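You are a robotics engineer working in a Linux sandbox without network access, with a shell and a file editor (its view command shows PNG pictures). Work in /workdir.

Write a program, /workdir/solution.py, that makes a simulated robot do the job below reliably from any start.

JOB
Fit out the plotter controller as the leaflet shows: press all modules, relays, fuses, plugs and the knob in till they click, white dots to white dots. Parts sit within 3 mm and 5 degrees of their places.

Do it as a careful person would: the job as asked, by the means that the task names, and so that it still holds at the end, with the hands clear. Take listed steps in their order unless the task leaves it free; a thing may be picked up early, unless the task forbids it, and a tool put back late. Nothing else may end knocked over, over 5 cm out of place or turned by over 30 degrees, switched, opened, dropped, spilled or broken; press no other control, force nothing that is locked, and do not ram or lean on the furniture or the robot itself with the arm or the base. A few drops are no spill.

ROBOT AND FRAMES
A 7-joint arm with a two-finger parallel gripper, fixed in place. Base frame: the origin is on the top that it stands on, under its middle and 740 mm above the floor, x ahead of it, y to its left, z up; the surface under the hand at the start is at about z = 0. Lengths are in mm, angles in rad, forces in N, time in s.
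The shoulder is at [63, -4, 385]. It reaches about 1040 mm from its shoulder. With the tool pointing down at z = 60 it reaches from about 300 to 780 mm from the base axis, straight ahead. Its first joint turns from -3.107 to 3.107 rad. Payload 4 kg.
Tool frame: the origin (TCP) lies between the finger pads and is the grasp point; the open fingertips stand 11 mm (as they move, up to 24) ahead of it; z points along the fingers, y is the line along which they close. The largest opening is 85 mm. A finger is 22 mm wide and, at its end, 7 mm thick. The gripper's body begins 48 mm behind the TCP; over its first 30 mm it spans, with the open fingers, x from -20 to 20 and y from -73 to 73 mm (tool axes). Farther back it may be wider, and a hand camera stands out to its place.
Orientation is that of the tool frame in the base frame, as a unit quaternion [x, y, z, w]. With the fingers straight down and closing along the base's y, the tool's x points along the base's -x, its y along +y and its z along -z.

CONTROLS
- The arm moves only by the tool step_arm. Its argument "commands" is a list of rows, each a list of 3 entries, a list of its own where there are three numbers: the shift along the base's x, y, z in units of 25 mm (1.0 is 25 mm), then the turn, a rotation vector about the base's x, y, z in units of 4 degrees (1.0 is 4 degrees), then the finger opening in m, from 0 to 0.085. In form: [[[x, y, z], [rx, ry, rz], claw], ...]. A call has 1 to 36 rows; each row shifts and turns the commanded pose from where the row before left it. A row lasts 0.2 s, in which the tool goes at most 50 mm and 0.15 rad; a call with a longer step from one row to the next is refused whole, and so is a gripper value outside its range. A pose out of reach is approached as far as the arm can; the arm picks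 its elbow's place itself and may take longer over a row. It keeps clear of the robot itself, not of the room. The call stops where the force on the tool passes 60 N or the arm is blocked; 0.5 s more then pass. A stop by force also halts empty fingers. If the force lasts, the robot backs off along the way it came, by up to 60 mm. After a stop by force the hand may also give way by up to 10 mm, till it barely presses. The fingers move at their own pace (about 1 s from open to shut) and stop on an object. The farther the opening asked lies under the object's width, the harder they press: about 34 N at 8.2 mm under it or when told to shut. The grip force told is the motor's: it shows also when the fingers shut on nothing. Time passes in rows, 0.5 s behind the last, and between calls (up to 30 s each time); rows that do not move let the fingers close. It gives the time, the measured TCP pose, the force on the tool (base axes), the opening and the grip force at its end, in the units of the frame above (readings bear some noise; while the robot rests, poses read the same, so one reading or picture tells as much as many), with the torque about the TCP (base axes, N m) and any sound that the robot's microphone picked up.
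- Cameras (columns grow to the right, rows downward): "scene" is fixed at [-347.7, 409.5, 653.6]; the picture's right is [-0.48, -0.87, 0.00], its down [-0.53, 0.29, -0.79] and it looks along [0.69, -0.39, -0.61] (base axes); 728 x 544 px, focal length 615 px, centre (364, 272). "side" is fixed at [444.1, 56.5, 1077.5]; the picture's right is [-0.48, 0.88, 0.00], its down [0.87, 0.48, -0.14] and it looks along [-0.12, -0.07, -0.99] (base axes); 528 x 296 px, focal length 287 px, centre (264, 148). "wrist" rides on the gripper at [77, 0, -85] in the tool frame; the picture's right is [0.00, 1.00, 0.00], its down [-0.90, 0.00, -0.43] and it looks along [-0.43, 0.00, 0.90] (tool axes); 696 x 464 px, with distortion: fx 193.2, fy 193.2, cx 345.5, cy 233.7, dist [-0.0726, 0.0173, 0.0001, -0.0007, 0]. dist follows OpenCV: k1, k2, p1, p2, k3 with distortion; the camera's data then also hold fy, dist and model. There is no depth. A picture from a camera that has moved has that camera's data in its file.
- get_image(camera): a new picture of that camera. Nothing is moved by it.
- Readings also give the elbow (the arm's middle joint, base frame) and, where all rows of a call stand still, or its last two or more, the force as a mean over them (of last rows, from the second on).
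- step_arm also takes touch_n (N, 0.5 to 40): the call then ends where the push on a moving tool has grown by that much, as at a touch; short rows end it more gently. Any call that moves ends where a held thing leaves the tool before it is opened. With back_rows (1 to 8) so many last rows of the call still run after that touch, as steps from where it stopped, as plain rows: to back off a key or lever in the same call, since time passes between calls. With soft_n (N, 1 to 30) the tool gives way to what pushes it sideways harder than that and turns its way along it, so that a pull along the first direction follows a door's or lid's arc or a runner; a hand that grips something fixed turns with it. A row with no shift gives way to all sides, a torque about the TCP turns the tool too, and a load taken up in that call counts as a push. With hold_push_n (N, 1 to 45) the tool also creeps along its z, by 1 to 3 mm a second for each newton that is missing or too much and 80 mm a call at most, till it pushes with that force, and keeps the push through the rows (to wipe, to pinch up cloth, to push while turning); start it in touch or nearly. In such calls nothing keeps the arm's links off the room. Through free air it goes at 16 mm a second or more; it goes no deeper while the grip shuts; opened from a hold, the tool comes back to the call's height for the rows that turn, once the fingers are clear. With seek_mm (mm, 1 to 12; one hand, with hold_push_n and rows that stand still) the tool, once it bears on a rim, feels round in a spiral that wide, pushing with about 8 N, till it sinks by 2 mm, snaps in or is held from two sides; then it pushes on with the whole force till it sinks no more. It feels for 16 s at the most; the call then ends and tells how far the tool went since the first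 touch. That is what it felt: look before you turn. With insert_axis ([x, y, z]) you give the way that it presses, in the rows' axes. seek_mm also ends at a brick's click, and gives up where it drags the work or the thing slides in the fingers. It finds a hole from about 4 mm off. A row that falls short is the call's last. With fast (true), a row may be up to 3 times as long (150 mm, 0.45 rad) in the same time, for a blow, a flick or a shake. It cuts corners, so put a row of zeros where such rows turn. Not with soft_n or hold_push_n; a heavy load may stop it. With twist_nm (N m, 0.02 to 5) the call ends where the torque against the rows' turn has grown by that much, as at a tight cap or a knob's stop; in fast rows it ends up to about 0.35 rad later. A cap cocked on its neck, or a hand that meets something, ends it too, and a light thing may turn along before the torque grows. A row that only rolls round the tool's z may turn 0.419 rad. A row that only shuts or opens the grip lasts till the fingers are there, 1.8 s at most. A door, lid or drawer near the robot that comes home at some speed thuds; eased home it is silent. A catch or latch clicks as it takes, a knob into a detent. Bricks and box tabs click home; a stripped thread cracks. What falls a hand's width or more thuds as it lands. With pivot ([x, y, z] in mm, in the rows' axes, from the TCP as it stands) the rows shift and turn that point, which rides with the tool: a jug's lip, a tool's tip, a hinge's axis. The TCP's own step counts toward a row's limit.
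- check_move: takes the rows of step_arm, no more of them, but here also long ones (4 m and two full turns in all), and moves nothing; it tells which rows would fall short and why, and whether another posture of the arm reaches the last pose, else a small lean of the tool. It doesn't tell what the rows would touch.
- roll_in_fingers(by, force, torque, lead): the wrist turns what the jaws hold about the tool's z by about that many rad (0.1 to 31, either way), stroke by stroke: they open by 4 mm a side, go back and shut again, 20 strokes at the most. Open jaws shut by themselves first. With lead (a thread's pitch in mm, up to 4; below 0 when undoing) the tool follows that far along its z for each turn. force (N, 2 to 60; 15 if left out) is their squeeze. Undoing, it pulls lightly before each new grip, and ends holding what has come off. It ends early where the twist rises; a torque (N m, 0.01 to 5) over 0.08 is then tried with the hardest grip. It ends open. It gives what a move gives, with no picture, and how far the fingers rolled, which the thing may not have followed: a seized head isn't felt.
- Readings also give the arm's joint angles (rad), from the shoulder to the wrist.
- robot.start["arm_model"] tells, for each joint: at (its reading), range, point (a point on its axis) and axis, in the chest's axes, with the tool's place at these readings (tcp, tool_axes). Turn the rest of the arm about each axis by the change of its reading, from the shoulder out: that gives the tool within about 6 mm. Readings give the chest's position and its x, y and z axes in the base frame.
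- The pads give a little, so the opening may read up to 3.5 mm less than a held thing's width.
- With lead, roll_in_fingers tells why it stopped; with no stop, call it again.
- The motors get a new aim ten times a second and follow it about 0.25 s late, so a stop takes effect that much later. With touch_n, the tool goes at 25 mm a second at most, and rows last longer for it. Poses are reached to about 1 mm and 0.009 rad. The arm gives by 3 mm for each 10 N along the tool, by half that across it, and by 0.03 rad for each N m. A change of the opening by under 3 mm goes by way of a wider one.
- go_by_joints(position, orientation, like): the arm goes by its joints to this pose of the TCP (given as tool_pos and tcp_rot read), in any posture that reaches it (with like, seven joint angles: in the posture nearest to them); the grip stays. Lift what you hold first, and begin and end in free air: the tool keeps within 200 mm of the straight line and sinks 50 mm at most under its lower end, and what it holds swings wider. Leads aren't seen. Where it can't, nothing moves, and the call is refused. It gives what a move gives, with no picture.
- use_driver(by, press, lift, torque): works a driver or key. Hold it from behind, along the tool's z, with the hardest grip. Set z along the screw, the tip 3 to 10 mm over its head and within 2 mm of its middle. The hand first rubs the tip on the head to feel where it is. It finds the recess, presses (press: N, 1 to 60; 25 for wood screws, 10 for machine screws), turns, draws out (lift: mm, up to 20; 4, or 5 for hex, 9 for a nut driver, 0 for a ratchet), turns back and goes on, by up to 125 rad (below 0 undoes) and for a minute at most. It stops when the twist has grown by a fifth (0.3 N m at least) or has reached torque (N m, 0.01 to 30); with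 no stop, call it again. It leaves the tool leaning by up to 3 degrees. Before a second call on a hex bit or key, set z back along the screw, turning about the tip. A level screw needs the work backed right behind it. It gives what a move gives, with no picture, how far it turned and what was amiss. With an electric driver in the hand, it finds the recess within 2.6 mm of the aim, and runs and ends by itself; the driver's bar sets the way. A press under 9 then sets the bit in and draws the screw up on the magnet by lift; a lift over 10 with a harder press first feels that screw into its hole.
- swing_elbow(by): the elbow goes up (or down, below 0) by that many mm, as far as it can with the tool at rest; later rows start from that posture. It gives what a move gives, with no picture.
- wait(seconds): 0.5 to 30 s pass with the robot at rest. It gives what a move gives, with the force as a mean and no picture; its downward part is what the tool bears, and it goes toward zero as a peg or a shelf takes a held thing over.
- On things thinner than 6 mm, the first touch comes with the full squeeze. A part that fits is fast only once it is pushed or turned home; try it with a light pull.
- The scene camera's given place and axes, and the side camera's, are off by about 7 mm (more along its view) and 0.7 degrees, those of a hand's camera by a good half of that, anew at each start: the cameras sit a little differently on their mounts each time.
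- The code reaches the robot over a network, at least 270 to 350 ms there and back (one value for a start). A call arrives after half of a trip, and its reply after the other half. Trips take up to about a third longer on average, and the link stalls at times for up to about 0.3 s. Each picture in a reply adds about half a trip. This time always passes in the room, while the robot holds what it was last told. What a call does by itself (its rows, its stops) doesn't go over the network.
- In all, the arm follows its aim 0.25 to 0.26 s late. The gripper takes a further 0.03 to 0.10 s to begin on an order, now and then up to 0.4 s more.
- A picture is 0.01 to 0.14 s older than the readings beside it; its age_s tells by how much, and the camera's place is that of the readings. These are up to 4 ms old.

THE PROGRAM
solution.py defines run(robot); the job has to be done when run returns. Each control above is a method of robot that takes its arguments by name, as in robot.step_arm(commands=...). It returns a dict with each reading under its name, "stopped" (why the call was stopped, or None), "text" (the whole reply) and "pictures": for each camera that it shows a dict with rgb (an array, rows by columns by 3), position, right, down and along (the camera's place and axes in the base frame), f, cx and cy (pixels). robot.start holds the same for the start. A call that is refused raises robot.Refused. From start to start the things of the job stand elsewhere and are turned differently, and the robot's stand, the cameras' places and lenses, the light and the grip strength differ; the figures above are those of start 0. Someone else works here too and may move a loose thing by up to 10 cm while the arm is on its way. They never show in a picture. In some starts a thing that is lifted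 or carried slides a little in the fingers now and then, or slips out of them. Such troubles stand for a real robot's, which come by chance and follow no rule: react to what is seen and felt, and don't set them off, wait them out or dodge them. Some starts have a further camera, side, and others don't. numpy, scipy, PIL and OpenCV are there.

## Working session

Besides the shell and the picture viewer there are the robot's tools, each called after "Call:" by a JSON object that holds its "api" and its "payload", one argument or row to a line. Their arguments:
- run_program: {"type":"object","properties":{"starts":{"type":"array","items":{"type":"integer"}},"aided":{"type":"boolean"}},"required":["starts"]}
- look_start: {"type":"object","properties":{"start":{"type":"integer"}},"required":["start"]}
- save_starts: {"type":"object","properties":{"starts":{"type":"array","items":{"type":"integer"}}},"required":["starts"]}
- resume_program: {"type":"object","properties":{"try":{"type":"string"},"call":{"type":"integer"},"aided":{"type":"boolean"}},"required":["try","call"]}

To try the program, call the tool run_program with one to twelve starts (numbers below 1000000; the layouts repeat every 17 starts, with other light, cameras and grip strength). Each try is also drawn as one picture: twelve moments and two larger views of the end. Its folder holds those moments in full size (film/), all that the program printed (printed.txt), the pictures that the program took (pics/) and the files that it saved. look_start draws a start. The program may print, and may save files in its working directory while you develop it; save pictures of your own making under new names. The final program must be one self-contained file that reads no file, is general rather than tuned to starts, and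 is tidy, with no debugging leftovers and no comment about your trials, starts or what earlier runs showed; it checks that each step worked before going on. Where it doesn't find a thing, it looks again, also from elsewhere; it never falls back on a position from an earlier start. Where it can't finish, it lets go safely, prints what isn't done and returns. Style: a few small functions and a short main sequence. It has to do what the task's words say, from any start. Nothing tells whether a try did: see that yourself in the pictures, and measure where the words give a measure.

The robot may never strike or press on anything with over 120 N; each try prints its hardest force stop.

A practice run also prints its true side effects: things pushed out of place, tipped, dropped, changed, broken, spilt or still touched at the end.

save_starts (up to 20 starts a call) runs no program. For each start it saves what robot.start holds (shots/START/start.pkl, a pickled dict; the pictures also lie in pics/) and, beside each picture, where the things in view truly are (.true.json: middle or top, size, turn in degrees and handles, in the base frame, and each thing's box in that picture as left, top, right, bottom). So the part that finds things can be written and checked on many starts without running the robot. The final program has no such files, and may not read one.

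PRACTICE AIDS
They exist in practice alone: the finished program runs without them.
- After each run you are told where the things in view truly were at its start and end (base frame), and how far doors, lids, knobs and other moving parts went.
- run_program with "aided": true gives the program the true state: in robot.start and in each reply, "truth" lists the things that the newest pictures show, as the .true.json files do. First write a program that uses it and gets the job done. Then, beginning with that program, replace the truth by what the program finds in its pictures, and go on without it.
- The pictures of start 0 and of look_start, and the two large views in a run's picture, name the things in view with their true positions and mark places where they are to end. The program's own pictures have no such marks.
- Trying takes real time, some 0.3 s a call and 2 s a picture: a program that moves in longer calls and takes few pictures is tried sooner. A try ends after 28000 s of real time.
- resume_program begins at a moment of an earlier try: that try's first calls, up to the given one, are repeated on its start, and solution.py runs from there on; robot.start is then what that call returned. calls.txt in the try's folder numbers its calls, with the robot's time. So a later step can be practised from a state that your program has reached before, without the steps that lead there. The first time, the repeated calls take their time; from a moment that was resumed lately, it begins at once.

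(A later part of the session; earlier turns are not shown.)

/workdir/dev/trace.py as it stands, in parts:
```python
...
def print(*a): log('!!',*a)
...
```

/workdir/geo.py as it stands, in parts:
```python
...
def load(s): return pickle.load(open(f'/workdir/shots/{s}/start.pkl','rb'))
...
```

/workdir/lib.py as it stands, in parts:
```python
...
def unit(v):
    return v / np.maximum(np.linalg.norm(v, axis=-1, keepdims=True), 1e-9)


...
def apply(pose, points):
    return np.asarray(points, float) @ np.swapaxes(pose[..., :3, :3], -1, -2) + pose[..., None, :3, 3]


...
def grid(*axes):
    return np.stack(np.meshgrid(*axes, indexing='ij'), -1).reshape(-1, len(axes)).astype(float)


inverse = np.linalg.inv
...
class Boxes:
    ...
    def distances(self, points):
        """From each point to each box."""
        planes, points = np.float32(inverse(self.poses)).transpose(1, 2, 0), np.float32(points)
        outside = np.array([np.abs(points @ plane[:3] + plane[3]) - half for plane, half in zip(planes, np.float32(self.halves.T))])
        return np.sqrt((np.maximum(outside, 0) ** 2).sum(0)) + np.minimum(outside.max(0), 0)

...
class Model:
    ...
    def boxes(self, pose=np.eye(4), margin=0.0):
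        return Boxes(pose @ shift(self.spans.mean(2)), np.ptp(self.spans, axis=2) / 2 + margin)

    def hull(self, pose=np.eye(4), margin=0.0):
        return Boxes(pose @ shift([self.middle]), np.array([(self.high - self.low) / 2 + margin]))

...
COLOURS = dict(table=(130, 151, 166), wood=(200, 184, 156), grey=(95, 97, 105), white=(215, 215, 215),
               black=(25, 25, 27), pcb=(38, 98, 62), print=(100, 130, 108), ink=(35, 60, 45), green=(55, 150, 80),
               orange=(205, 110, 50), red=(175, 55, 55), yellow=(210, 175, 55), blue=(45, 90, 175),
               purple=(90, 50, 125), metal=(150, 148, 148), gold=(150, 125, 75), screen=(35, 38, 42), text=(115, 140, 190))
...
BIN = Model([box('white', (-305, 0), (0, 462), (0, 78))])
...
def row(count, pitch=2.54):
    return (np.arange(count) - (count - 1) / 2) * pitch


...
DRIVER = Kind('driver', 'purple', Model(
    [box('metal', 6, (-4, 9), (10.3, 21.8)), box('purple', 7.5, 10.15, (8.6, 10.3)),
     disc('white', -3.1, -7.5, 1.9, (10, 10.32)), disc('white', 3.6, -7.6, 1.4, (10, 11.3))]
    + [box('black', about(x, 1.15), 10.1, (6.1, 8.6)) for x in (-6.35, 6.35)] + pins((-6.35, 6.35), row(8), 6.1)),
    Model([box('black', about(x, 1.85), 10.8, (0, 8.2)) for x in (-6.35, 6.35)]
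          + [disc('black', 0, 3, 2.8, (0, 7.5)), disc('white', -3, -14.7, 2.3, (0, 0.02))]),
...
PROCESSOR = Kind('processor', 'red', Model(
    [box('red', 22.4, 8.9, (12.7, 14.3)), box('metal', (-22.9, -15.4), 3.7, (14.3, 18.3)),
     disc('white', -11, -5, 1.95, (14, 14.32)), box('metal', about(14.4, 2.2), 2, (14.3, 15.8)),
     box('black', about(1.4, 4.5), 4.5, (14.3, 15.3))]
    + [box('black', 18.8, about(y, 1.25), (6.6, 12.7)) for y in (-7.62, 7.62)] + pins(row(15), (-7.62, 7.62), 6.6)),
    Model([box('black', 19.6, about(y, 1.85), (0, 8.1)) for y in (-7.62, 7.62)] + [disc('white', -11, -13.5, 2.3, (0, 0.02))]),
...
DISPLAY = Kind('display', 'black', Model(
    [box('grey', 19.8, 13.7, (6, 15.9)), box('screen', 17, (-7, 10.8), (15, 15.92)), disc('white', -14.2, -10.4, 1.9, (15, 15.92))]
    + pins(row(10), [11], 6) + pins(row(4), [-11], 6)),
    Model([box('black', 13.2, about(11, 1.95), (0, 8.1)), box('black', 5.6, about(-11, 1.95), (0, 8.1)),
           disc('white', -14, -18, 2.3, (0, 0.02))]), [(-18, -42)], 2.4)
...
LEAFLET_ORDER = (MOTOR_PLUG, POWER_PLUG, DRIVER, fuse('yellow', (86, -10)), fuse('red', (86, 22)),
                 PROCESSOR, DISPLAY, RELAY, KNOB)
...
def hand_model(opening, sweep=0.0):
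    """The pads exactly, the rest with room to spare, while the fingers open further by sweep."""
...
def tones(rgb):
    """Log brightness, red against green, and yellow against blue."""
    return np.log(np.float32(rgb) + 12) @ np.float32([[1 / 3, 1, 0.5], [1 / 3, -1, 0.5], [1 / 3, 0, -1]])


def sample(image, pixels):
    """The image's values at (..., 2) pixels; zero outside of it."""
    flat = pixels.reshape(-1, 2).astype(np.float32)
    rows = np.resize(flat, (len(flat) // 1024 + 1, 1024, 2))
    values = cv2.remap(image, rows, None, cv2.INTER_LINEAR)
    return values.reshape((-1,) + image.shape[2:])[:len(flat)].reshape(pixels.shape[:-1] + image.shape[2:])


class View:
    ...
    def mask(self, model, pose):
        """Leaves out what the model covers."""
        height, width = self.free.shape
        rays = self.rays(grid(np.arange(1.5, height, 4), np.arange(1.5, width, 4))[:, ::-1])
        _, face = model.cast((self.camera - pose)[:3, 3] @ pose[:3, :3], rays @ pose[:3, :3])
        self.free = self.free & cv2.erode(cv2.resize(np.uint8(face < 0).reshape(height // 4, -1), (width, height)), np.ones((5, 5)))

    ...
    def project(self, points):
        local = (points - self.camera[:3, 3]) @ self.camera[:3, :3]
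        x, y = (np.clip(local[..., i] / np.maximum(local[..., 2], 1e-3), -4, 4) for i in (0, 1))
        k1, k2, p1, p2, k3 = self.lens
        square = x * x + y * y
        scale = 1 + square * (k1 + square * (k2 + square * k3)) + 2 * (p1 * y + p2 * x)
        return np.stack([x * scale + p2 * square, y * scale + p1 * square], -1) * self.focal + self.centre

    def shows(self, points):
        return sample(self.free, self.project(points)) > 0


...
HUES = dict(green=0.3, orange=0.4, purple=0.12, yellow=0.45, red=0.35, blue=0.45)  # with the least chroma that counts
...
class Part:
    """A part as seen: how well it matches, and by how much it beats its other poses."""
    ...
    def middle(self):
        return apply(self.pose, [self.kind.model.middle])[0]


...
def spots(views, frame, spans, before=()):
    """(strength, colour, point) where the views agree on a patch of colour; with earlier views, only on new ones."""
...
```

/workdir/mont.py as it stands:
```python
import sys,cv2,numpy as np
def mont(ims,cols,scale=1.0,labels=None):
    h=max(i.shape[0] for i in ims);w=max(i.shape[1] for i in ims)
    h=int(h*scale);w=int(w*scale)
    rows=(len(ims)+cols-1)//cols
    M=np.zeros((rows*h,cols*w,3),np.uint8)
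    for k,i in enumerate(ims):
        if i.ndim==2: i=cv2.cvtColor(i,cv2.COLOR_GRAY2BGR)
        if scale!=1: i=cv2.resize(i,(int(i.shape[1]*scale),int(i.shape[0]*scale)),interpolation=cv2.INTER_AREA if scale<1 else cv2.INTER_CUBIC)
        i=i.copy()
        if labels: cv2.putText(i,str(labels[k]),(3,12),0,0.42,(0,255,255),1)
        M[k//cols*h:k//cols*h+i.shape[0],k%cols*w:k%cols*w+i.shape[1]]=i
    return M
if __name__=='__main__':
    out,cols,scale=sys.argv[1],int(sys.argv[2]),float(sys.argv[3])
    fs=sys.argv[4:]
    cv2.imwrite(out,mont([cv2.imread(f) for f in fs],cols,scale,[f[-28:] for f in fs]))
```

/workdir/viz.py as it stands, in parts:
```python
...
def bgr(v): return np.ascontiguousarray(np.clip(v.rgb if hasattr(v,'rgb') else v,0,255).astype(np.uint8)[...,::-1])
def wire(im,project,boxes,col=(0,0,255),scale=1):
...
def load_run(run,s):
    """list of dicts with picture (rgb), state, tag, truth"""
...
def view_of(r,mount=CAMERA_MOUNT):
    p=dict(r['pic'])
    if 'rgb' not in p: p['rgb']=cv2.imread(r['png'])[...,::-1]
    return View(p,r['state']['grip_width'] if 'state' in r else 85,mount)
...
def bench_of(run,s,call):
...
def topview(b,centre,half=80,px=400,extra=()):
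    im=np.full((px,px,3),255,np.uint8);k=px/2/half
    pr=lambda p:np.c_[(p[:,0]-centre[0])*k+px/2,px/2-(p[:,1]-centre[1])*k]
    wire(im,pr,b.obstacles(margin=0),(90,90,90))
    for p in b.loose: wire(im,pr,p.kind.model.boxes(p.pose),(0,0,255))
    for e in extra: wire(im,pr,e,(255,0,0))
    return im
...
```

```bash
cd /workdir; export OMP_NUM_THREADS=1 OPENBLAS_NUM_THREADS=1; cat > t6.py <<'EOF'
from viz import *
import lib
def dark_blobs(level):
    bars = [np.uint8(bar) for bar in (np.ones((1, 19)), np.ones((19, 1)), np.eye(15), np.eye(15)[::-1])]
    narrow, *long = (cv2.morphologyEx(level, cv2.MORPH_CLOSE, shape) for shape in [np.ones((3, 3), np.uint8)] + bars)
    return np.clip((np.min(long, 0) - narrow - 0.2) / 0.7, 0, 1)
def round_caps(level):
    ring = grid(row(9, 3), row(9, 3)).reshape(9, 9, 1, 2) @ (1, 1j)
    weight = np.exp(-((np.abs(ring) - RAD) / 1.5) ** 2)
    down, right = np.gradient(level, axis=(0, 1))
    slope = (down + 1j * right) / np.hypot(np.hypot(down, right), 0.03)
    score = ndimage.convolve(slope ** 3, weight / weight.sum() * np.exp(-3j * np.angle(ring))).real
    return cv2.dilate(np.float32(np.clip((score - 0.45) / 0.25, 0, 1)), np.ones((5, 5)))
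RAD=7
def new_votes(rgb, seen):
    level, chroma = np.split(tones(rgb), [1], -1)
    along = chroma @ unit(tones([COLOURS[hue] for hue in HUES])[:, 1:]).T
    hues = np.clip((along - np.float32(list(HUES.values()))) / 0.25, 0, 1) * (along == along.max(-1, keepdims=True))
    level = np.where(seen, level[..., 0], np.median(level[seen]) if seen.any() else 0).astype(np.float32)
    return np.concatenate([hues, (np.maximum(dark_blobs(level),round_caps(level)) * (1 - hues.max(-1)))[..., None]], -1)
old=lib.colour_votes
if __name__=='__main__':
  for f in sorted(glob.glob('tmp/sv_*.pkl'))[int(sys.argv[1])::2]:
    V,frame,trays,parts,kn=pickle.load(open(f,'rb'))
    for v in V: v.rgb=np.float32(v.rgb)
    parts=[Part(LEAFLET_ORDER[k],p) for k,p in parts]
    di=[p.middle[:2] for p in parts if p.kind is DISPLAY and p.middle[2]<28]
    others=[p for p in parts if p.kind.colour!='black']
    line=f[7:-4].ljust(9)
    for fn in (old,new_votes):
        lib.colour_votes=fn;t=time.time()
        sp=[x for x in spots(V,frame,((0,1070),(-570,170),(4,29))) if x[1]=='black' and not any(p.kind.model.hull(p.pose).distances(x[2])[0]<9 for p in others)]
        def rank(q):
            r=[(i,round(float(x[0]),2),int(np.linalg.norm(x[2][:2]-q))) for i,x in enumerate(sp) if np.linalg.norm(x[2][:2]-q)<22];return r[0] if r else None
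        false=[x for x in sp if all(np.linalg.norm(x[2][:2]-q)>30 for q in [kn]+di)][0]
        line+=f" | K {rank(kn)} D {di and rank(di[0])} F {false[0]:.2f}".ljust(46)
    print(line,apply(inverse(frame),[false[2]])[0].round(),round(time.time()-t,1),flush=True)
EOF
(python3 t6.py 0 > tmp/o0 & python3 t6.py 1 > tmp/o1; wait); sort tmp/o0 tmp/o1
```

```text
14_10_0   | K (1, 0.31, 5) D (0, 0.72, 1) F 0.20        | K (1, 0.54, 10) D (0, 0.55, 4) F 0.32       [ 372. -495.    4.] 1.7
14_11_0   | K (47, 0.11, 3) D [] F 0.82                 | K (3, 0.56, 2) D [] F 0.76                  [390. 168.  12.] 1.7
14_3_0    | K (6, 0.2, 7) D (0, 0.76, 4) F 0.32         | K (1, 0.48, 0) D (0, 0.65, 3) F 0.42        [ 774. -546.   28.] 1.8
14_3_2    | K (7, 0.22, 3) D (0, 0.72, 5) F 0.65        | K (1, 0.55, 2) D (0, 0.55, 3) F 0.49        [ 453. -240.   28.] 1.8
14_4_0    | K None D (0, 0.76, 3) F 0.51                | K None D (0, 0.76, 3) F 0.49                [1023. -297.   12.] 1.7
14_4_1    | K None D (0, 0.79, 4) F 0.45                | K None D (0, 0.75, 4) F 0.56                [ 300. -375.   28.] 1.7
14_4_3    | K None D (0, 0.8, 2) F 0.37                 | K None D (0, 0.77, 2) F 0.53                [  78. -381.   28.] 1.7
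14_6_0    | K (1, 0.41, 1) D None F 0.77                | K (4, 0.37, 1) D None F 0.71                [ 261. -153.   28.] 1.7
14_6_1    | K (6, 0.28, 2) D None F 0.75                | K (1, 0.45, 4) D None F 0.71                [ 261. -153.   28.] 1.7
14_9_0    | K (0, 0.4, 3) D None F 0.37                 | K (0, 0.56, 13) D None F 0.33               [96. 15. 20.] 1.7
16_0_0    | K (6, 0.2, 3) D [] F 0.47                   | K (1, 0.44, 3) D [] F 0.53                  [  33. -225.   28.] 1.6
16_11_0   | K (5, 0.15, 8) D (0, 0.79, 4) F 0.20        | K (1, 0.58, 1) D (0, 0.76, 4) F 0.37        [  72. -108.   12.] 1.7
16_11_1   | K None D (0, 0.74, 4) F 0.32                | K (1, 0.6, 2) D (0, 0.63, 4) F 0.26         [ 672. -348.   28.] 1.6
16_11_2   | K None D (0, 0.79, 4) F 0.28                | K (1, 0.57, 3) D (0, 0.76, 4) F 0.53        [ 171. -102.   28.] 1.6
16_11_3   | K (10, 0.1, 8) D (0, 0.79, 4) F 0.19        | K (1, 0.43, 2) D (0, 0.76, 4) F 0.29        [ 162. -453.   20.] 1.6
16_13_0   | K (2, 0.38, 20) D (0, 0.74, 6) F 0.39       | K (1, 0.35, 20) D (0, 0.79, 1) F 0.30       [135. -69.  28.] 1.6
16_15_0   | K (1, 0.45, 3) D (0, 0.72, 1) F 0.32        | K (1, 0.58, 3) D (0, 0.77, 1) F 0.31        [  81. -102.   20.] 1.5
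16_1_0    | K (1, 0.5, 2) D (0, 0.76, 3) F 0.24         | K (1, 0.65, 11) D (0, 0.76, 3) F 0.28       [132. -84.   4.] 1.5
16_1_1    | K (5, 0.21, 2) D (0, 0.76, 3) F 0.29        | K (1, 0.57, 4) D (0, 0.76, 4) F 0.31        [129. -84.  20.] 1.6
16_2_0    | K (0, 0.42, 2) D [] F 0.31                  | K (1, 0.25, 1) D [] F 0.48                  [ 258. -294.   28.] 1.5
16_4_0    | K (1, 0.51, 2) D (0, 0.71, 5) F 0.48        | K (1, 0.44, 2) D (0, 0.65, 5) F 0.24        [ 795. -306.   20.] 1.6
16_5_0    | K (1, 0.47, 0) D (0, 0.52, 10) F 0.39       | K (1, 0.47, 4) D (3, 0.44, 13) F 0.63       [ 621. -330.   20.] 1.6
16_7_0    | K (0, 0.46, 3) D (5, 0.17, 17) F 0.27       | K (0, 0.49, 3) D (18, 0.04, 17) F 0.44      [ 132. -102.   12.] 1.7
19_12_0   | K (26, 0.06, 7) D (0, 0.58, 8) F 0.28       | K (1, 0.54, 1) D (0, 0.66, 6) F 0.35        [129. -99.  20.] 1.7
19_12_1   | K (0, 0.3, 5) D [] F 0.25                   | K (0, 0.6, 2) D [] F 0.20                   [183. -93.  28.] 1.8
19_12_2   | K (7, 0.14, 6) D [] F 0.70                  | K (3, 0.25, 1) D [] F 0.42                  [  81. -108.   28.] 1.6
19_12_3   | K (18, 0.09, 2) D [] F 0.21                 | K (0, 0.56, 3) D [] F 0.35                  [ 777. -315.   20.] 1.8
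19_14_0   | K (1, 0.49, 5) D (0, 0.73, 1) F 0.21        | K (1, 0.46, 5) D (0, 0.7, 1) F 0.20         [ 129. -102.   12.] 1.8
19_16_0   | K None D (0, 0.75, 2) F 0.22                | K (2, 0.19, 5) D (0, 0.65, 2) F 0.25        [  75. -117.   20.] 1.7
19_16_1   | K (1, 0.55, 4) D (0, 0.71, 14) F 0.23       | K (1, 0.6, 13) D (0, 0.69, 4) F 0.31        [ 171. -102.   28.] 1.6
19_16_2   | K (0, 0.56, 7) D [] F 0.18                  | K (0, 0.65, 13) D [] F 0.38                 [219. -99.  28.] 1.8
19_19_0   | K (2, 0.43, 4) D (0, 0.8, 10) F 0.52        | K (1, 0.52, 0) D (0, 0.71, 10) F 0.24       [ 300. -231.   28.] 1.8
19_20_0   | K (3, 0.36, 4) D (0, 0.8, 3) F 0.38         | K (1, 0.46, 2) D (0, 0.75, 1) F 0.28        [ 408. -231.   28.] 1.8
19_20_1   | K (4, 0.2, 2) D (0, 0.8, 1) F 0.31          | K (1, 0.59, 1) D (0, 0.74, 1) F 0.33        [ 435. -234.   28.] 1.7
19_22_0   | K (1, 0.47, 2) D (0, 0.73, 12) F 0.31       | K (0, 0.51, 17) D (1, 0.5, 14) F 0.43       [ 615. -333.   20.] 1.8
19_23_0   | K (1, 0.48, 4) D (0, 0.77, 2) F 0.32        | K (2, 0.45, 10) D (0, 0.72, 2) F 0.51       [117. -69.  20.] 1.7
19_23_1   | K (1, 0.47, 2) D (0, 0.77, 2) F 0.45        | K (1, 0.4, 4) D (0, 0.71, 2) F 0.27         [ 69. -78.   4.] 1.9
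19_27_0   | K (6, 0.18, 4) D (0, 0.74, 5) F 0.29        | K (2, 0.57, 6) D (1, 0.61, 9) F 0.75        [ 363. -498.    4.] 1.9
19_27_1   | K (2, 0.34, 6) D (0, 0.69, 7) F 0.54        | K (1, 0.57, 3) D (0, 0.68, 11) F 0.46       [129.  33.  28.] 1.7
19_28_0   | K (4, 0.17, 8) D (0, 0.78, 4) F 0.28        | K (1, 0.58, 4) D (0, 0.75, 4) F 0.41        [ 729. -366.   28.] 1.7
19_28_1   | K None D [] F 0.30                          | K (0, 0.38, 4) D [] F 0.23                  [ 717. -369.   20.] 1.7
19_28_2   | K (2, 0.14, 13) D [] F 0.18                 | K (0, 0.54, 1) D [] F 0.37                  [ 723. -378.   20.] 1.6
19_28_3   | K (2, 0.18, 4) D [] F 0.24                  | K (0, 0.58, 1) D [] F 0.20                  [ 645. -177.   20.] 1.6
19_34_0   | K (1, 0.41, 2) D (0, 0.58, 4) F 0.24        | K (1, 0.61, 0) D (0, 0.66, 4) F 0.46        [ 372. -480.   20.] 1.6
19_38_0   | K (1, 0.46, 2) D (0, 0.75, 1) F 0.25        | K (2, 0.44, 5) D (1, 0.64, 1) F 0.69        [ 768. -525.   28.] 1.7
19_8_0    | K (1, 0.51, 3) D (0, 0.76, 1) F 0.28        | K (1, 0.6, 3) D (0, 0.7, 1) F 0.21          [ 579. -237.   28.] 1.6
19_8_1    | K None D (1, 0.52, 9) F 0.38                | K (0, 0.64, 19) D (1, 0.44, 9) F 0.43       [354. -72.  28.] 1.6
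19_8_2    | K (1, 0.47, 4) D (0, 0.77, 1) F 0.35        | K (1, 0.6, 3) D (0, 0.77, 5) F 0.40         [309. -75.  28.] 1.7
19_8_3    | K (1, 0.52, 3) D (0, 0.77, 2) F 0.47        | K (1, 0.58, 3) D (0, 0.72, 5) F 0.45        [ 648. -180.   28.] 1.7
```

```bash
cd /workdir; export OMP_NUM_THREADS=1 OPENBLAS_NUM_THREADS=1; for s in 8 16 20 23 27 14 34; do echo "=== $s"; grep -v '^    #' runs/019_start$s/log.txt | awk '/^>> survey/{n++; print "SURVEY",n} /^!!/{print} /^>> near/{print} /^>> inspect/{printf "%s ",$3} /^\+\+/{printf "[+%s] ",$3}' | cut -c1-400; echo; done; cat > t7.py <<'EOF'
from t6 import *
ims=[];lab=[]
for f in ['16_7_0','14_6_0','14_9_0','19_16_0','19_8_1']:
    V,frame,trays,parts,kn=pickle.load(open(f'tmp/sv_{f}.pkl','rb'))
    parts=[Part(LEAFLET_ORDER[k],p) for k,p in parts]
    pt=[p.middle for p in parts if p.kind is DISPLAY][0] if f[:2]!='19' else np.r_[kn,17]
    print(f,pt)
    for v in sorted(V,key=lambda v:np.linalg.norm(v.camera[:3,3]-pt))[:4]:
        u=np.clip(v.project(pt[None])[0].astype(int),0,(695,463))
        im=bgr(v);im[v.free==0]=im[v.free==0]*(1,.6,1)
        ims.append(np.pad(im,((50,50),(50,50),(0,0)))[u[1]:u[1]+100,u[0]:u[0]+100]);lab.append(f+' %d'%np.linalg.norm(v.camera[:3,3]-pt))
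cv2.imwrite('tmp/a.png',mont(ims,4,2,lab))
EOF
python3 t7.py
```

```text
=== 8
SURVEY 1
green green green green orange purple purple purple purple yellow red red blue blue black black green green SURVEY 2
green [+motor] [+motor] [+motor] [+motor] [+power] >> near [573.34 240.09  20.01]
SURVEY 3
purple [+driver] >> near [ 39.28 318.66  19.9 ]
purple SURVEY 4
purple [+driver] >> near [ 53.4  418.72  19.9 ]
purple [+driver] [+driver] [+yellow] [+red] [+processor] [+display] [+relay] [+relay] [+knob] 

=== 16
SURVEY 1
green green green green orange purple purple purple purple yellow red red blue blue black black black black black black black black [+motor] [+motor] [+motor] [+motor] [+power] [+driver] [+driver] [+driver] [+driver] >> near [ 437.13 -305.68    2.4 ]
yellow [+yellow] [+red] >> near [587.84  92.38  46.3 ]
red SURVEY 2
red !! the processor did not click
>> near [582.3 257.9  49.9]
red [+processor] [+display] [+relay] [+relay] >> near [413.56 105.23  10.91]
black black black black black black black black black black black black black black black black SURVEY 3
black black [+knob] 

=== 20
SURVEY 1
green green green green orange purple purple purple yellow red red blue blue black black black black black !! the motor plug is no longer where it was
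>> near [ 349.9 -139.3   52.2]
green [+motor] [+motor] [+motor] [+motor] [+power] >> near [360.71 -89.83  10.23]
SURVEY 2
purple [+driver] [+driver] [+driver] [+driver] [+yellow] >> near [  95.35 -220.99   11.4 ]
red [+red] [+processor] [+display] [+relay] [+relay] [+knob] 

=== 23
SURVEY 1
green green green green orange purple purple purple purple yellow red red blue blue black black green green green green SURVEY 2
green [+motor] [+motor] [+motor] [+motor] [+power] [+driver] [+driver] [+driver] [+driver] [+yellow] [+red] [+processor] [+display] [+relay] [+relay] [+knob] 

=== 27
SURVEY 1
green green green green orange purple purple purple purple yellow red red blue blue black black black black black black black black [+motor] [+motor] [+motor] [+motor] [+power] [+driver] [+driver] [+driver] [+driver] [+yellow] [+red] >> near [405.87  17.78  46.3 ]
red red red SURVEY 2
red !! no way to get at the processor
!! no way to get at the processor
!! no way to get at the processor
!! no way to get at the processor
!! no way to get at the processor
!! no way to get at the processor
!! no way to get at the processor
[+display] [+relay] [+relay] [+knob] !! Not fitted: 1 x processor

=== 14
SURVEY 1
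green green green green orange purple purple purple purple yellow red red blue blue black black [+motor] [+motor] [+motor] [+motor] [+power] [+driver] [+driver] [+driver] [+driver] [+yellow] >> near [518.48 115.87   2.4 ]
red [+red] !! the processor did not click
>> near [109.44 486.82   0.  ]
red [+processor] [+display] [+relay] >> near [-25.57 472.14   0.  ]
blue [+relay] [+knob] 

=== 34
SURVEY 1
green green green green orange orange purple purple purple purple yellow red red blue blue black black [+motor] [+motor] [+motor] [+motor] >> near [ 467.86 -430.75    0.  ]
orange [+power] [+driver] [+driver] [+driver] [+driver] [+yellow] !! the fingers missed the red fuse
>> near [569.2  -8.3  38.3]
red >> near [554.42  25.17  11.4 ]
red [+red] [+processor] [+display] [+relay] [+relay] [+knob] 

16_7_0 [417.94 508.9   16.96]
14_6_0 [ -80.93 -691.21   -4.32]
14_9_0 [  1.35 548.17  13.7 ]
19_16_0 [645.4 368.6  17. ]
19_8_1 [-46.4 354.   17. ]
```

View /workdir/tmp/a.png

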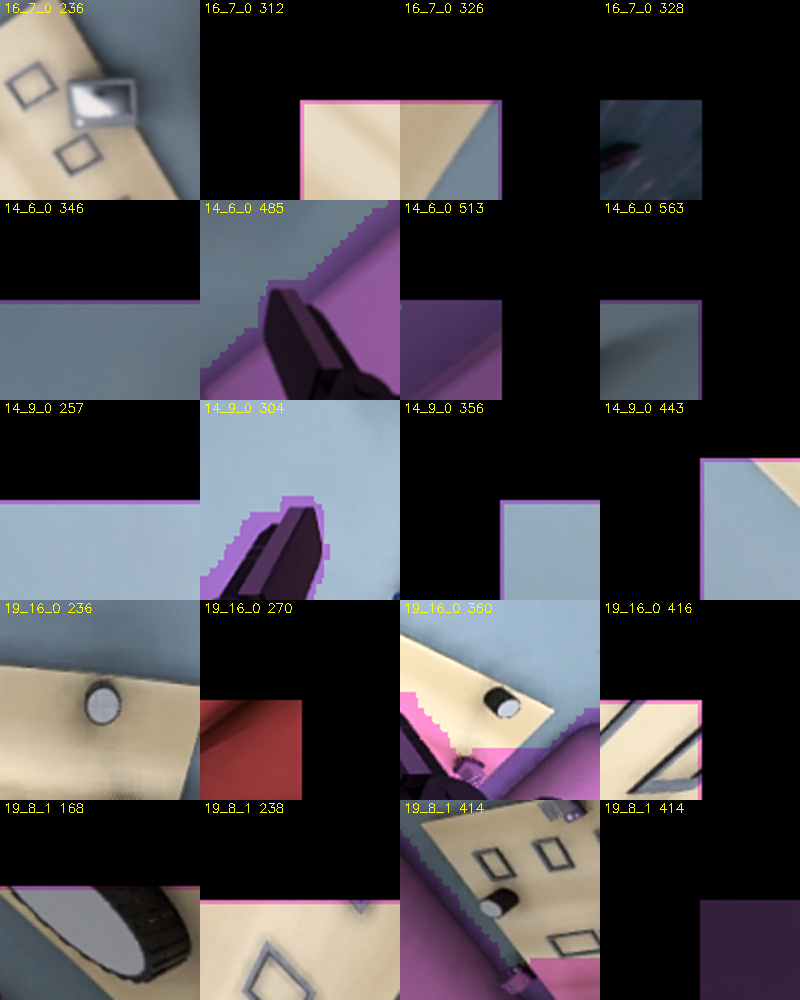

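```bash
cd /workdir; export OMP_NUM_THREADS=1 OPENBLAS_NUM_THREADS=1; grep -v '^    #' runs/019_start27/log.txt | grep -n -A7 -E '^== processor' | head -12 | cut -c1-170; grep -v '^    #' runs/019_start27/log.txt | grep  'rec . processor' | cut -c1-170;  grep -v '^    #' runs/019_start12/log.txt | sed -n '120,178p' | cut -c1-170; cat t1.py; cat > t8.py <<'EOF'
from viz import *
ims=[]
for s,kind in((27,PROCESSOR),(12,DRIVER)):
    b=bench_of(19,s,99999);p=[p for p in b.loose if p.kind is kind][0];print(p.middle)
    ims.append(topview(b,p.middle,200,550))
cv2.imwrite('tmp/a.png',np.hstack(ims))
EOF
python3 t8.py
```

```text
191:== processor [119.4 187.9  18.2] yaw -76.4 up [0. 0. 1.] m 0.58 lead 13.4
192-  grasp True 1 None 1.0
193-  grasp False 24 None 1.1
194-  grasp False 70 None 1.2
195-  grasp False 96 None 1.1
196-  grasp False 24 None 0.0
197->> drag
198-!! no way to get at the processor
199:== processor [119.4 187.9  18.2] yaw -76.4 up [0. 0. 1.] m 0.58 lead 13.4
200-  grasp True 1 None 0.2
201-  grasp False 24 None 1.4
202-  grasp False 70 None 1.1
  rec 3 processor [573.6 -12.4   9.2] yaw 146.3 up [ 0. -0.  1.] m 0.12 lead 2.4 6.9 TRUE red blade fuse [563.0, -2.0, 12.0] -90.0 90
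  rec 3 processor [118.  282.7   2.1] yaw 138.5 up [ 0.09  0.99 -0.15] m -0.14 lead 3.2 6.9 TRUE none
  rec 3 processor [307.7 141.5  23.8] yaw -45.3 up [-0.03  0.99 -0.16] m 0.05 lead 1.4 7.2 TRUE yellow blade fuse [304.0, 149.0, 32.0] -45.0 0
  rec 3 processor [302.1 141.4  40. ] yaw -47.9 up [-0.16  0.98 -0.11] m 0.01 lead 0.8 7.7 TRUE yellow blade fuse [304.0, 149.0, 32.0] -45.0 0
  rec 3 processor [197.4 139.4   2.7] yaw -136.8 up [-0.03 -0.37 -0.93] m 0.12 lead 0.3 6.3 TRUE none
  rec 3 processor [281.6 124.6  20.7] yaw 97.6 up [ 0.09  0.17 -0.98] m 0.17 lead 0.7 7.2 TRUE red blade fuse [281.0, 127.0, 32.0] -45.0 1
  rec 3 processor [294.1 118.1  32.2] yaw 147.6 up [-0.13  0.06 -0.99] m -0.13 lead 0.4 7.2 TRUE red blade fuse [281.0, 127.0, 32.0] -45.0 1
  rec 3 processor [119.4 187.9  18.2] yaw -76.4 up [0. 0. 1.] m 0.58 lead 13.4 6.8 TRUE red processor module [119.0, 188.0, 18.0] -76.0 0
>> pick driver
  confirm [ 0.06 -0.16]
  held [-2.07  0.   24.81]
>> press driver
  marks 19 [0.11 0.18 0.03]
++ fitted driver
== driver [ 851.2 -233.7    7.5] yaw -97.6 up [-0.99  0.   -0.14] m 0.47 lead 14.7
  grasp False 24 None 0.0
  grasp False 52 None 0.1
  grasp False 96 None 0.1
  grasp False 24 None 0.0
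>> drag
  grasp False 1 None 0.0
  grasp False 1 None 0.0
  grasp False 1 None 0.0
  grasp False 1 None 0.0
  grasp False 1 None 0.0
  grasp False 1 None 0.0
  grasp False 1 None 0.0
  grasp False 1 None 0.0
  grasp False 1 None 0.0
  grasp False 1 None 0.0
  grasp False 1 None 0.0
  grasp False 1 None 0.0
  grasp False 1 None 0.0
  grasp False 1 None 0.0
  grasp False 1 None 0.0
  grasp False 1 None 0.0
  grasp False 1 None 0.0
  grasp False 1 None 0.0
  grasp False 1 None 0.0
  grasp False 1 None 0.0
  grasp False 1 None 0.0
  grasp False 1 None 0.0
  grasp False 1 None 0.0
  grasp False 1 None 0.0
  grasp False 1 None 0.0
  grasp False 1 None 0.0
  grasp False 1 None 0.0
  grasp False 1 None 0.0
  grasp False 1 None 0.0
  grasp False 1 None 0.0
  grasp False 1 None 0.0
  drag [  5. -16.  21.] [-13.65 156.07   0.  ] lean 51.0 6.7
>> near [ 844.67 -159.03    7.46]
>> inspect purple [ 858. -116.    4.]
  rec 3 driver [ 860.3 -120.2    7.5] yaw -157.3 up [-0.99 -0.   -0.14] m 0.39 lead 13.8 3.9 TRUE purple driver module [861.0, -120.0, 8.0] -158.0 98
  rec 4 driver [ 860.4 -120.2    7.5] yaw -157.2 up [-0.99 -0.   -0.14] m 0.42 lead 17.2 5.2 TRUE purple driver module [861.0, -120.0, 8.0] -158.0 98
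  rec 5 driver [ 860.4 -120.2    7.5] yaw -157.2 up [-0.99  0.   -0.14] m 0.40 lead 15.9 6.3 TRUE purple driver module [861.0, -120.0, 8.0] -158.0 98
== driver [ 860.4 -120.2    7.5] yaw -157.2 up [-0.99  0.   -0.14] m 0.40 lead 15.9
  grasp False 24 None 0.0
  grasp False 44 None 0.3
  grasp False 96 None 0.3
  grasp False 24 None 0.2
>> drag
!! no way to get at the driver
== driver [ 860.4 -120.2    7.5] yaw -157.2 up [-0.99  0.   -0.14] m 0.40 lead 15.9
  grasp False 24 None 0.0
  grasp False 44 None 0.3
from viz import *
def go(b,p):
    for i in range(3):
        ob=b.obstacles(p);t=time.time()
        g=choose_grasp(b.arm,p,[p.pose],ob)
        if g: print('  grasp',g.width,lean_of((p.pose@g.hold)[2,2]));return
        n=choose_nudge(b.arm,p,ob);print('  nudge',n.on_top,n.stroke,lean_of(n.starts[0,2,2]).round(),round(time.time()-t,1));p.pose=n.outcome.pose
for s,c,q in((2,467,(381,264)),(2,511,(293,268)),(5,481,(186,-93)),(5,531,(259,-156)),(11,300,(476,354)),(13,381,(546,758))):
    b=bench_of(16,s,c+1);print(s)
    if s==11: b.loose.append(Part(DRIVER,resting(DRIVER.model,turn(Z,158)@turn(X,180),np.r_[q,0])))
    go(b,min(b.loose,key=lambda p:np.linalg.norm(p.middle[:2]-q)))
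[119.45 187.91  18.15]
[ 860.42 -120.18    7.46]
```

View /workdir/tmp/a.png

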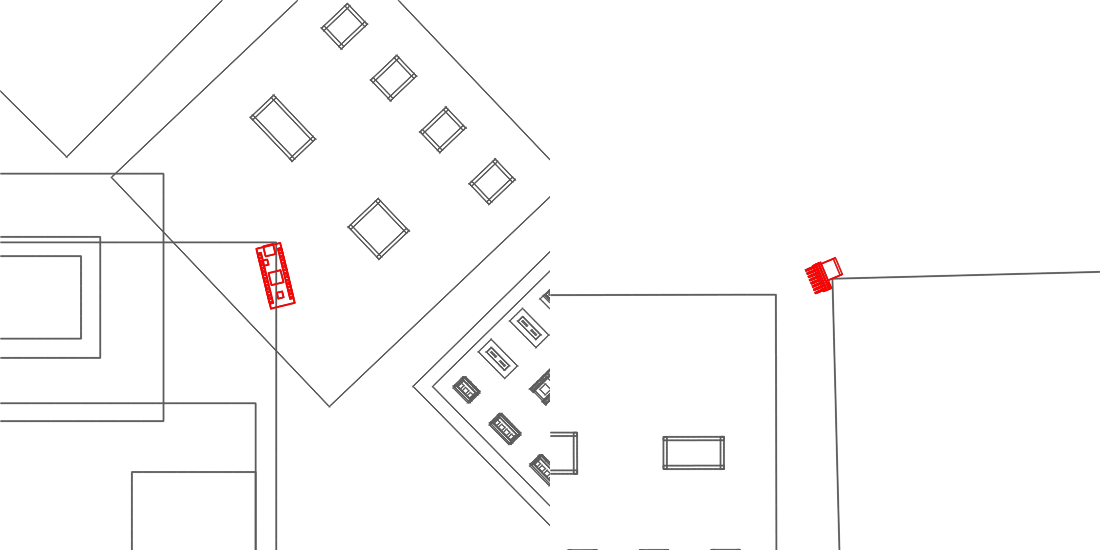

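```bash
cd /workdir; export OMP_NUM_THREADS=1 OPENBLAS_NUM_THREADS=1; cat > t9.py <<'EOF'
from viz import *
R=load_run(19,12);b=bench_of(19,12,99999)
ims=[]
rs=[r for r in R if r['tag'].startswith('inspect purple [ 858. -116')][:4]+[r for r in R if r['tag'].startswith('inspect purple [ 85') and '-23' in r['tag']][:2]
for r in rs:
    v=view_of(r,b.arm.mount);im=bgr(v);wire(im,v.project,BIN.boxes(b.furniture[2][1]));ims.append(im);print(v.camera[:3,3])
cv2.imwrite('tmp/a.png',mont(ims,2,0.85))
EOF
python3 t9.py
```

```text
[778.91 -50.03 126.63]
[ 834.9  -179.45  148.8 ]
[ 735.03 -161.68   95.83]
[794.64  -7.45  98.73]
```

View /workdir/tmp/a.png

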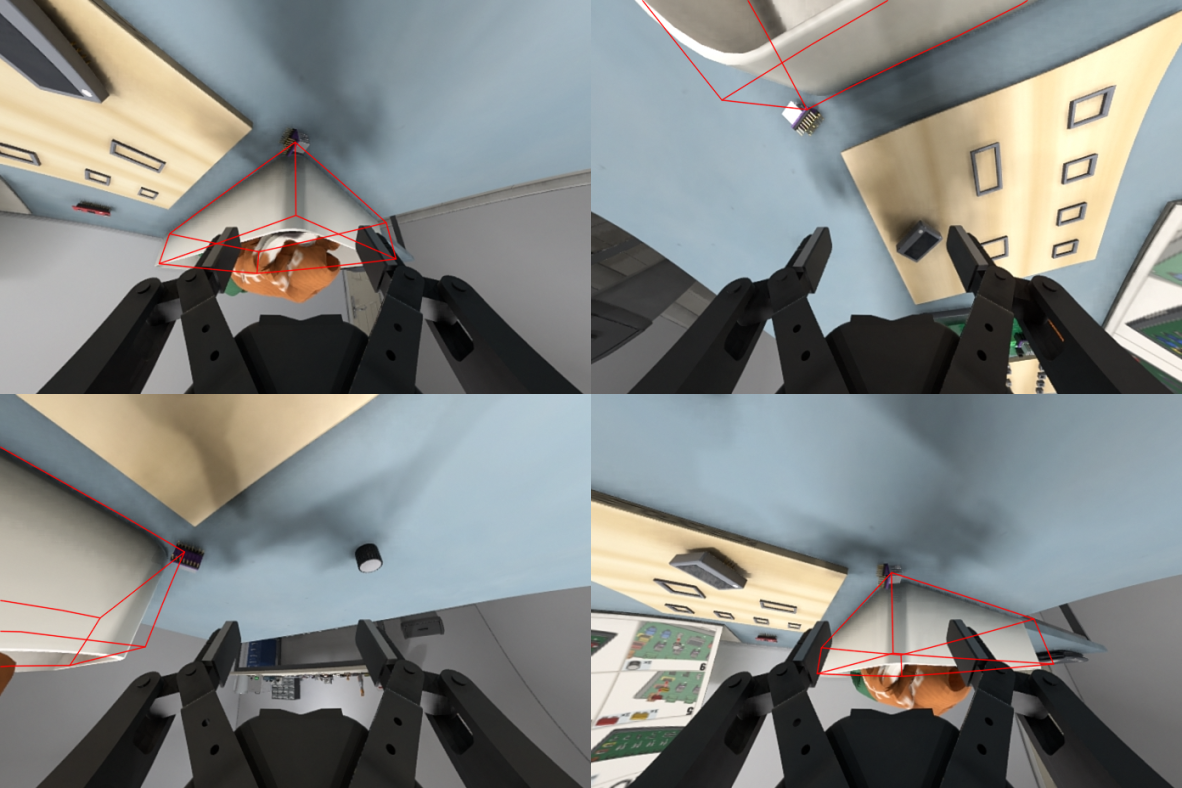

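```bash
cd /workdir; export OMP_NUM_THREADS=1 OPENBLAS_NUM_THREADS=1; cat > t9.py <<'EOF'
from viz import *
# carve the heap
P=grid(range(-300,1,15),range(0,465,30),range(80,260,10));yes=np.zeros(len(P));n=np.zeros(len(P))
for s in (12,22,28):
    R=load_run(19,s);b=bench_of(19,s,99999);W=apply(b.furniture[2][1],P)
    for r in R[::2]:
        if np.linalg.norm(r['pic']['position']-W.mean(0))>650: continue
        v=view_of(r,b.arm.mount);v.mask(hand_model(r['state']['grip_width']),v.tool)
        ok=v.shows(W);c=sample(v.rgb*b.arm.gains,v.project(W));t=tones(c)
        yes+=ok*((t[:,1]>0.15)|(t[:,1]<-0.3));n+=ok
inside=(yes/np.maximum(n,1)>0.8)&(n>10)
H=(inside*P[:,2]).reshape(21,16,-1).max(2)
print(np.c_[np.arange(-300,1,15),H].astype(int))
EOF
python3 t9.py &
cat > t6.py <<'EOF'
from viz import *
import lib
C=2
def dark_blobs(level):
    bars = [np.uint8(bar) for bar in (np.ones((4, 4)), np.ones((1, 29)), np.ones((29, 1)), np.eye(21), np.eye(21)[::-1])]
    narrow, *long = (cv2.morphologyEx(level, cv2.MORPH_CLOSE, shape) for shape in bars)
    return np.clip((np.min(long, 0) - narrow - 0.15) / 0.7, 0, 1)
def round_caps(level):
    ring = grid(row(11, C), row(11, C)).reshape(11, 11, 1, 2) @ (1, 1j)
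    weight = np.abs(np.abs(ring) - RAD) < 1
    down, right = np.gradient(level, axis=(0, 1))
    slope = (down + 1j * right) / np.hypot(np.hypot(down, right), 0.02)
    score = ndimage.convolve(slope ** 3, weight / weight.sum() * np.exp(-3j * np.angle(ring))).real
    return cv2.dilate(np.float32(np.clip((score - TH) / 0.2, 0, 1)), np.ones((8, 8)))
def new_votes(rgb, seen):
    level, chroma = np.split(tones(rgb), [1], -1)
    along = chroma @ unit(tones([COLOURS[hue] for hue in HUES])[:, 1:]).T
    hues = np.clip((along - np.float32(list(HUES.values()))) / 0.25, 0, 1) * (along == along.max(-1, keepdims=True))
    level = np.where(seen, level[..., 0], level.max())
    return np.concatenate([hues, (np.maximum(dark_blobs(level),round_caps(level)) * (1 - hues.max(-1)))[..., None]], -1)
def spots(views, frame, spans, before=()):
    axes = [np.arange(*span, step) for span, step in zip(spans, (C, C, 8))]
    points = np.float32(apply(frame, grid(*axes))).reshape(*map(len, axes), 3)
    votes, weights = 0, 0.03
    for view in views:
        rgb, seen = sample(view.rgb, view.project(points)), view.shows(points)
        weight = (seen * (250 / np.linalg.norm(points - view.camera[:3, 3], axis=-1)) ** 4)[..., None]
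        votes, weights = votes + weight * new_votes(rgb, seen), weights + weight
    votes = ndimage.gaussian_filter(votes / weights, (3.3, 3.3, 0, 0))
    peaks = np.argwhere((votes == ndimage.maximum_filter(votes, (17, 17, 9, 1))) & (votes > 0.025))
    return sorted(((votes[x, y, z, hue], [*HUES, 'black'][hue], np.float64(points[x, y, z])) for x, y, z, hue in peaks), key=lambda spot: -spot[0])
RAD,TH=float(sys.argv[1]),float(sys.argv[2])
for f in sorted(glob.glob('tmp/sv_1[69]*.pkl')):
    V,frame,trays,parts,kn=pickle.load(open(f,'rb'))
    for v in V: v.rgb=np.float32(v.rgb)
    parts=[Part(LEAFLET_ORDER[k],p) for k,p in parts]
    di=[p.middle[:2] for p in parts if p.kind is DISPLAY and p.middle[2]<28]
    others=[p for p in parts if p.kind.colour!='black'];t=time.time()
    sp=[x for x in spots(V,frame,((0,1070),(-570,170),(4,21))) if x[1]=='black' and not any(p.kind.model.hull(p.pose).distances(x[2])[0]<9 for p in others)]
    def rank(q):
        r=[(i,round(float(x[0]),2)) for i,x in enumerate(sp) if np.linalg.norm(x[2][:2]-q)<22];return r[0] if r else None
    false=[x for x in sp if all(np.linalg.norm(x[2][:2]-q)>30 for q in [kn]+di)][0]
    print(f[7:-4],f"K {rank(kn)} D {di and rank(di[0])} F {false[0]:.2f}",apply(inverse(frame),[false[2]])[0,:2].round(),round(time.time()-t),flush=True)
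EOF
python3 t6.py 7 0.55; wait
```

```text
16_0_0 K (0, 0.57) D [] F 0.57 [  32. -226.] 2
16_11_0 K (1, 0.67) D (0, 0.78) F 0.25 [  72. -106.] 2
16_11_1 K (1, 0.63) D (0, 0.75) F 0.24 [ 604. -246.] 2
[[-300    0    0    0  100    0    0    0    0    0    0    0    0   90  100  100  110]
 [-285    0    0    0    0    0    0    0    0    0    0    0    0  100  100  110  110]
 [-270    0    0    0    0   90    0    0    0    0    0    0   90  100  110  110  110]
 [-255    0    0    0    0  100    0    0    0    0    0    0  100  110  110  110  100]
 [-240    0    0    0  100  110   90    0    0    0    0    0  110  110  120  120  100]
 [-225    0    0    0  100  110    0    0    0    0    0   80  110  120  130  120   90]
 [-210    0    0    0  100  120   90    0    0    0    0  100  120  130  130  110   90]
 [-195    0    0    0  110  130  100   90    0    0    0  110  120  130  130  110   90]
 [-180    0    0   90  120  120  110  100    0    0    0  110  130  140  130  110   90]
 [-165    0    0  100  130  130  120  100    0    0    0  120  130  140  130  110    0]
 [-150    0    0  110  130  140  130  110    0    0    0  120  130  140  120  100    0]
 [-135    0    0  120  140  140  130  120    0    0    0  120  140  130  110  100    0]
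 [-120    0    0  120  140  140  140  120   90    0   90  120  140  120  110  100    0]
 [-105    0    0  120  140  140  140  130  100    0  100  130  130  120  100   90    0]
 [ -90    0    0  120  140  140  140  130  110    0  100  130  130  110  110    0    0]
 [ -75    0    0  120  140  140  140  130  110    0  110  130  140  110  100    0    0]
 [ -60    0    0    0  130  150  140  130  110    0  110  130  120  110    0    0    0]
 [ -45    0    0    0  130  150  140  130  110    0  110  130  110  100    0    0    0]
 [ -30    0    0    0  130  150  150   90   90    0  110  150  130    0    0    0    0]
 [ -15    0    0    0    0  150  140  150   90    0  120  150  100    0    0    0    0]
 [   0    0    0    0    0    0    0  110    0    0    0  140    0    0    0    0    0]]
16_11_2 K (1, 0.62) D (0, 0.78) F 0.32 [ 668. -242.] 2
16_11_3 K (1, 0.68) D (0, 0.77) F 0.22 [ 606. -244.] 2
16_13_0 K (1, 0.46) D (0, 0.78) F 0.25 [122.  66.] 2
16_15_0 K (1, 0.67) D (0, 0.75) F 0.32 [ 528. -194.] 2
16_1_0 K (1, 0.7) D (0, 0.76) F 0.18 [ 682. -186.] 2
16_1_1 K (1, 0.65) D (0, 0.77) F 0.23 [ 616. -180.] 2
16_2_0 K (1, 0.39) D [] F 0.55 [ 256. -292.] 2
16_4_0 K (1, 0.55) D (0, 0.71) F 0.27 [ 58. 142.] 2
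16_5_0 K (1, 0.53) D (2, 0.53) F 0.59 [ 622. -326.] 2
16_7_0 K (0, 0.59) D (15, 0.08) F 0.29 [ 672. -256.] 2
19_12_0 K (1, 0.58) D (0, 0.68) F 0.27 [ 774. -544.] 2
19_12_1 K (0, 0.66) D [] F 0.28 [614.  -4.] 2
19_12_2 K (1, 0.27) D [] F 0.32 [ 772. -316.] 2
19_12_3 K (0, 0.62) D [] F 0.27 [ 776. -542.] 2
19_14_0 K (1, 0.53) D (0, 0.73) F 0.23 [1022. -570.] 2
19_16_0 K (1, 0.61) D (0, 0.72) F 0.19 [ 274. -128.] 2
19_16_1 K (1, 0.64) D (0, 0.69) F 0.22 [ 684. -492.] 2
19_16_2 K (0, 0.68) D [] F 0.27 [ -0. -84.] 2
19_19_0 K (1, 0.69) D (0, 0.76) F 0.27 [834. 148.] 2
19_20_0 K (1, 0.66) D (0, 0.77) F 0.34 [ 674. -250.] 2
19_20_1 K (1, 0.66) D (0, 0.77) F 0.17 [ 428. -238.] 2
19_22_0 K (1, 0.57) D (0, 0.6) F 0.31 [ 640. -334.] 2
19_23_0 K (1, 0.53) D (0, 0.72) F 0.38 [260. 168.] 2
19_23_1 K (1, 0.48) D (0, 0.74) F 0.32 [ 68. -78.] 2
19_27_0 K (2, 0.63) D (0, 0.68) F 0.68 [ 368. -494.] 2
19_27_1 K (1, 0.63) D (0, 0.74) F 0.49 [122.  40.] 2
19_28_0 K (1, 0.61) D (0, 0.75) F 0.33 [ 730. -368.] 2
19_28_1 K (0, 0.64) D [] F 0.20 [ 724. -164.] 2
19_28_2 K (0, 0.61) D [] F 0.27 [ 724. -378.] 2
19_28_3 K (0, 0.65) D [] F 0.21 [ 602. -162.] 2
19_34_0 K (1, 0.65) D (0, 0.71) F 0.45 [ 372. -482.] 2
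19_38_0 K (1, 0.63) D (0, 0.71) F 0.63 [ 774. -534.] 2
19_8_0 K (1, 0.66) D (0, 0.75) F 0.23 [  46. -192.] 2
19_8_1 K (0, 0.62) D (1, 0.49) F 0.40 [   0. -362.] 2
19_8_2 K (1, 0.68) D (0, 0.79) F 0.21 [ 286. -278.] 2
19_8_3 K (1, 0.62) D (0, 0.76) F 0.35 [ 758. -104.] 2
```

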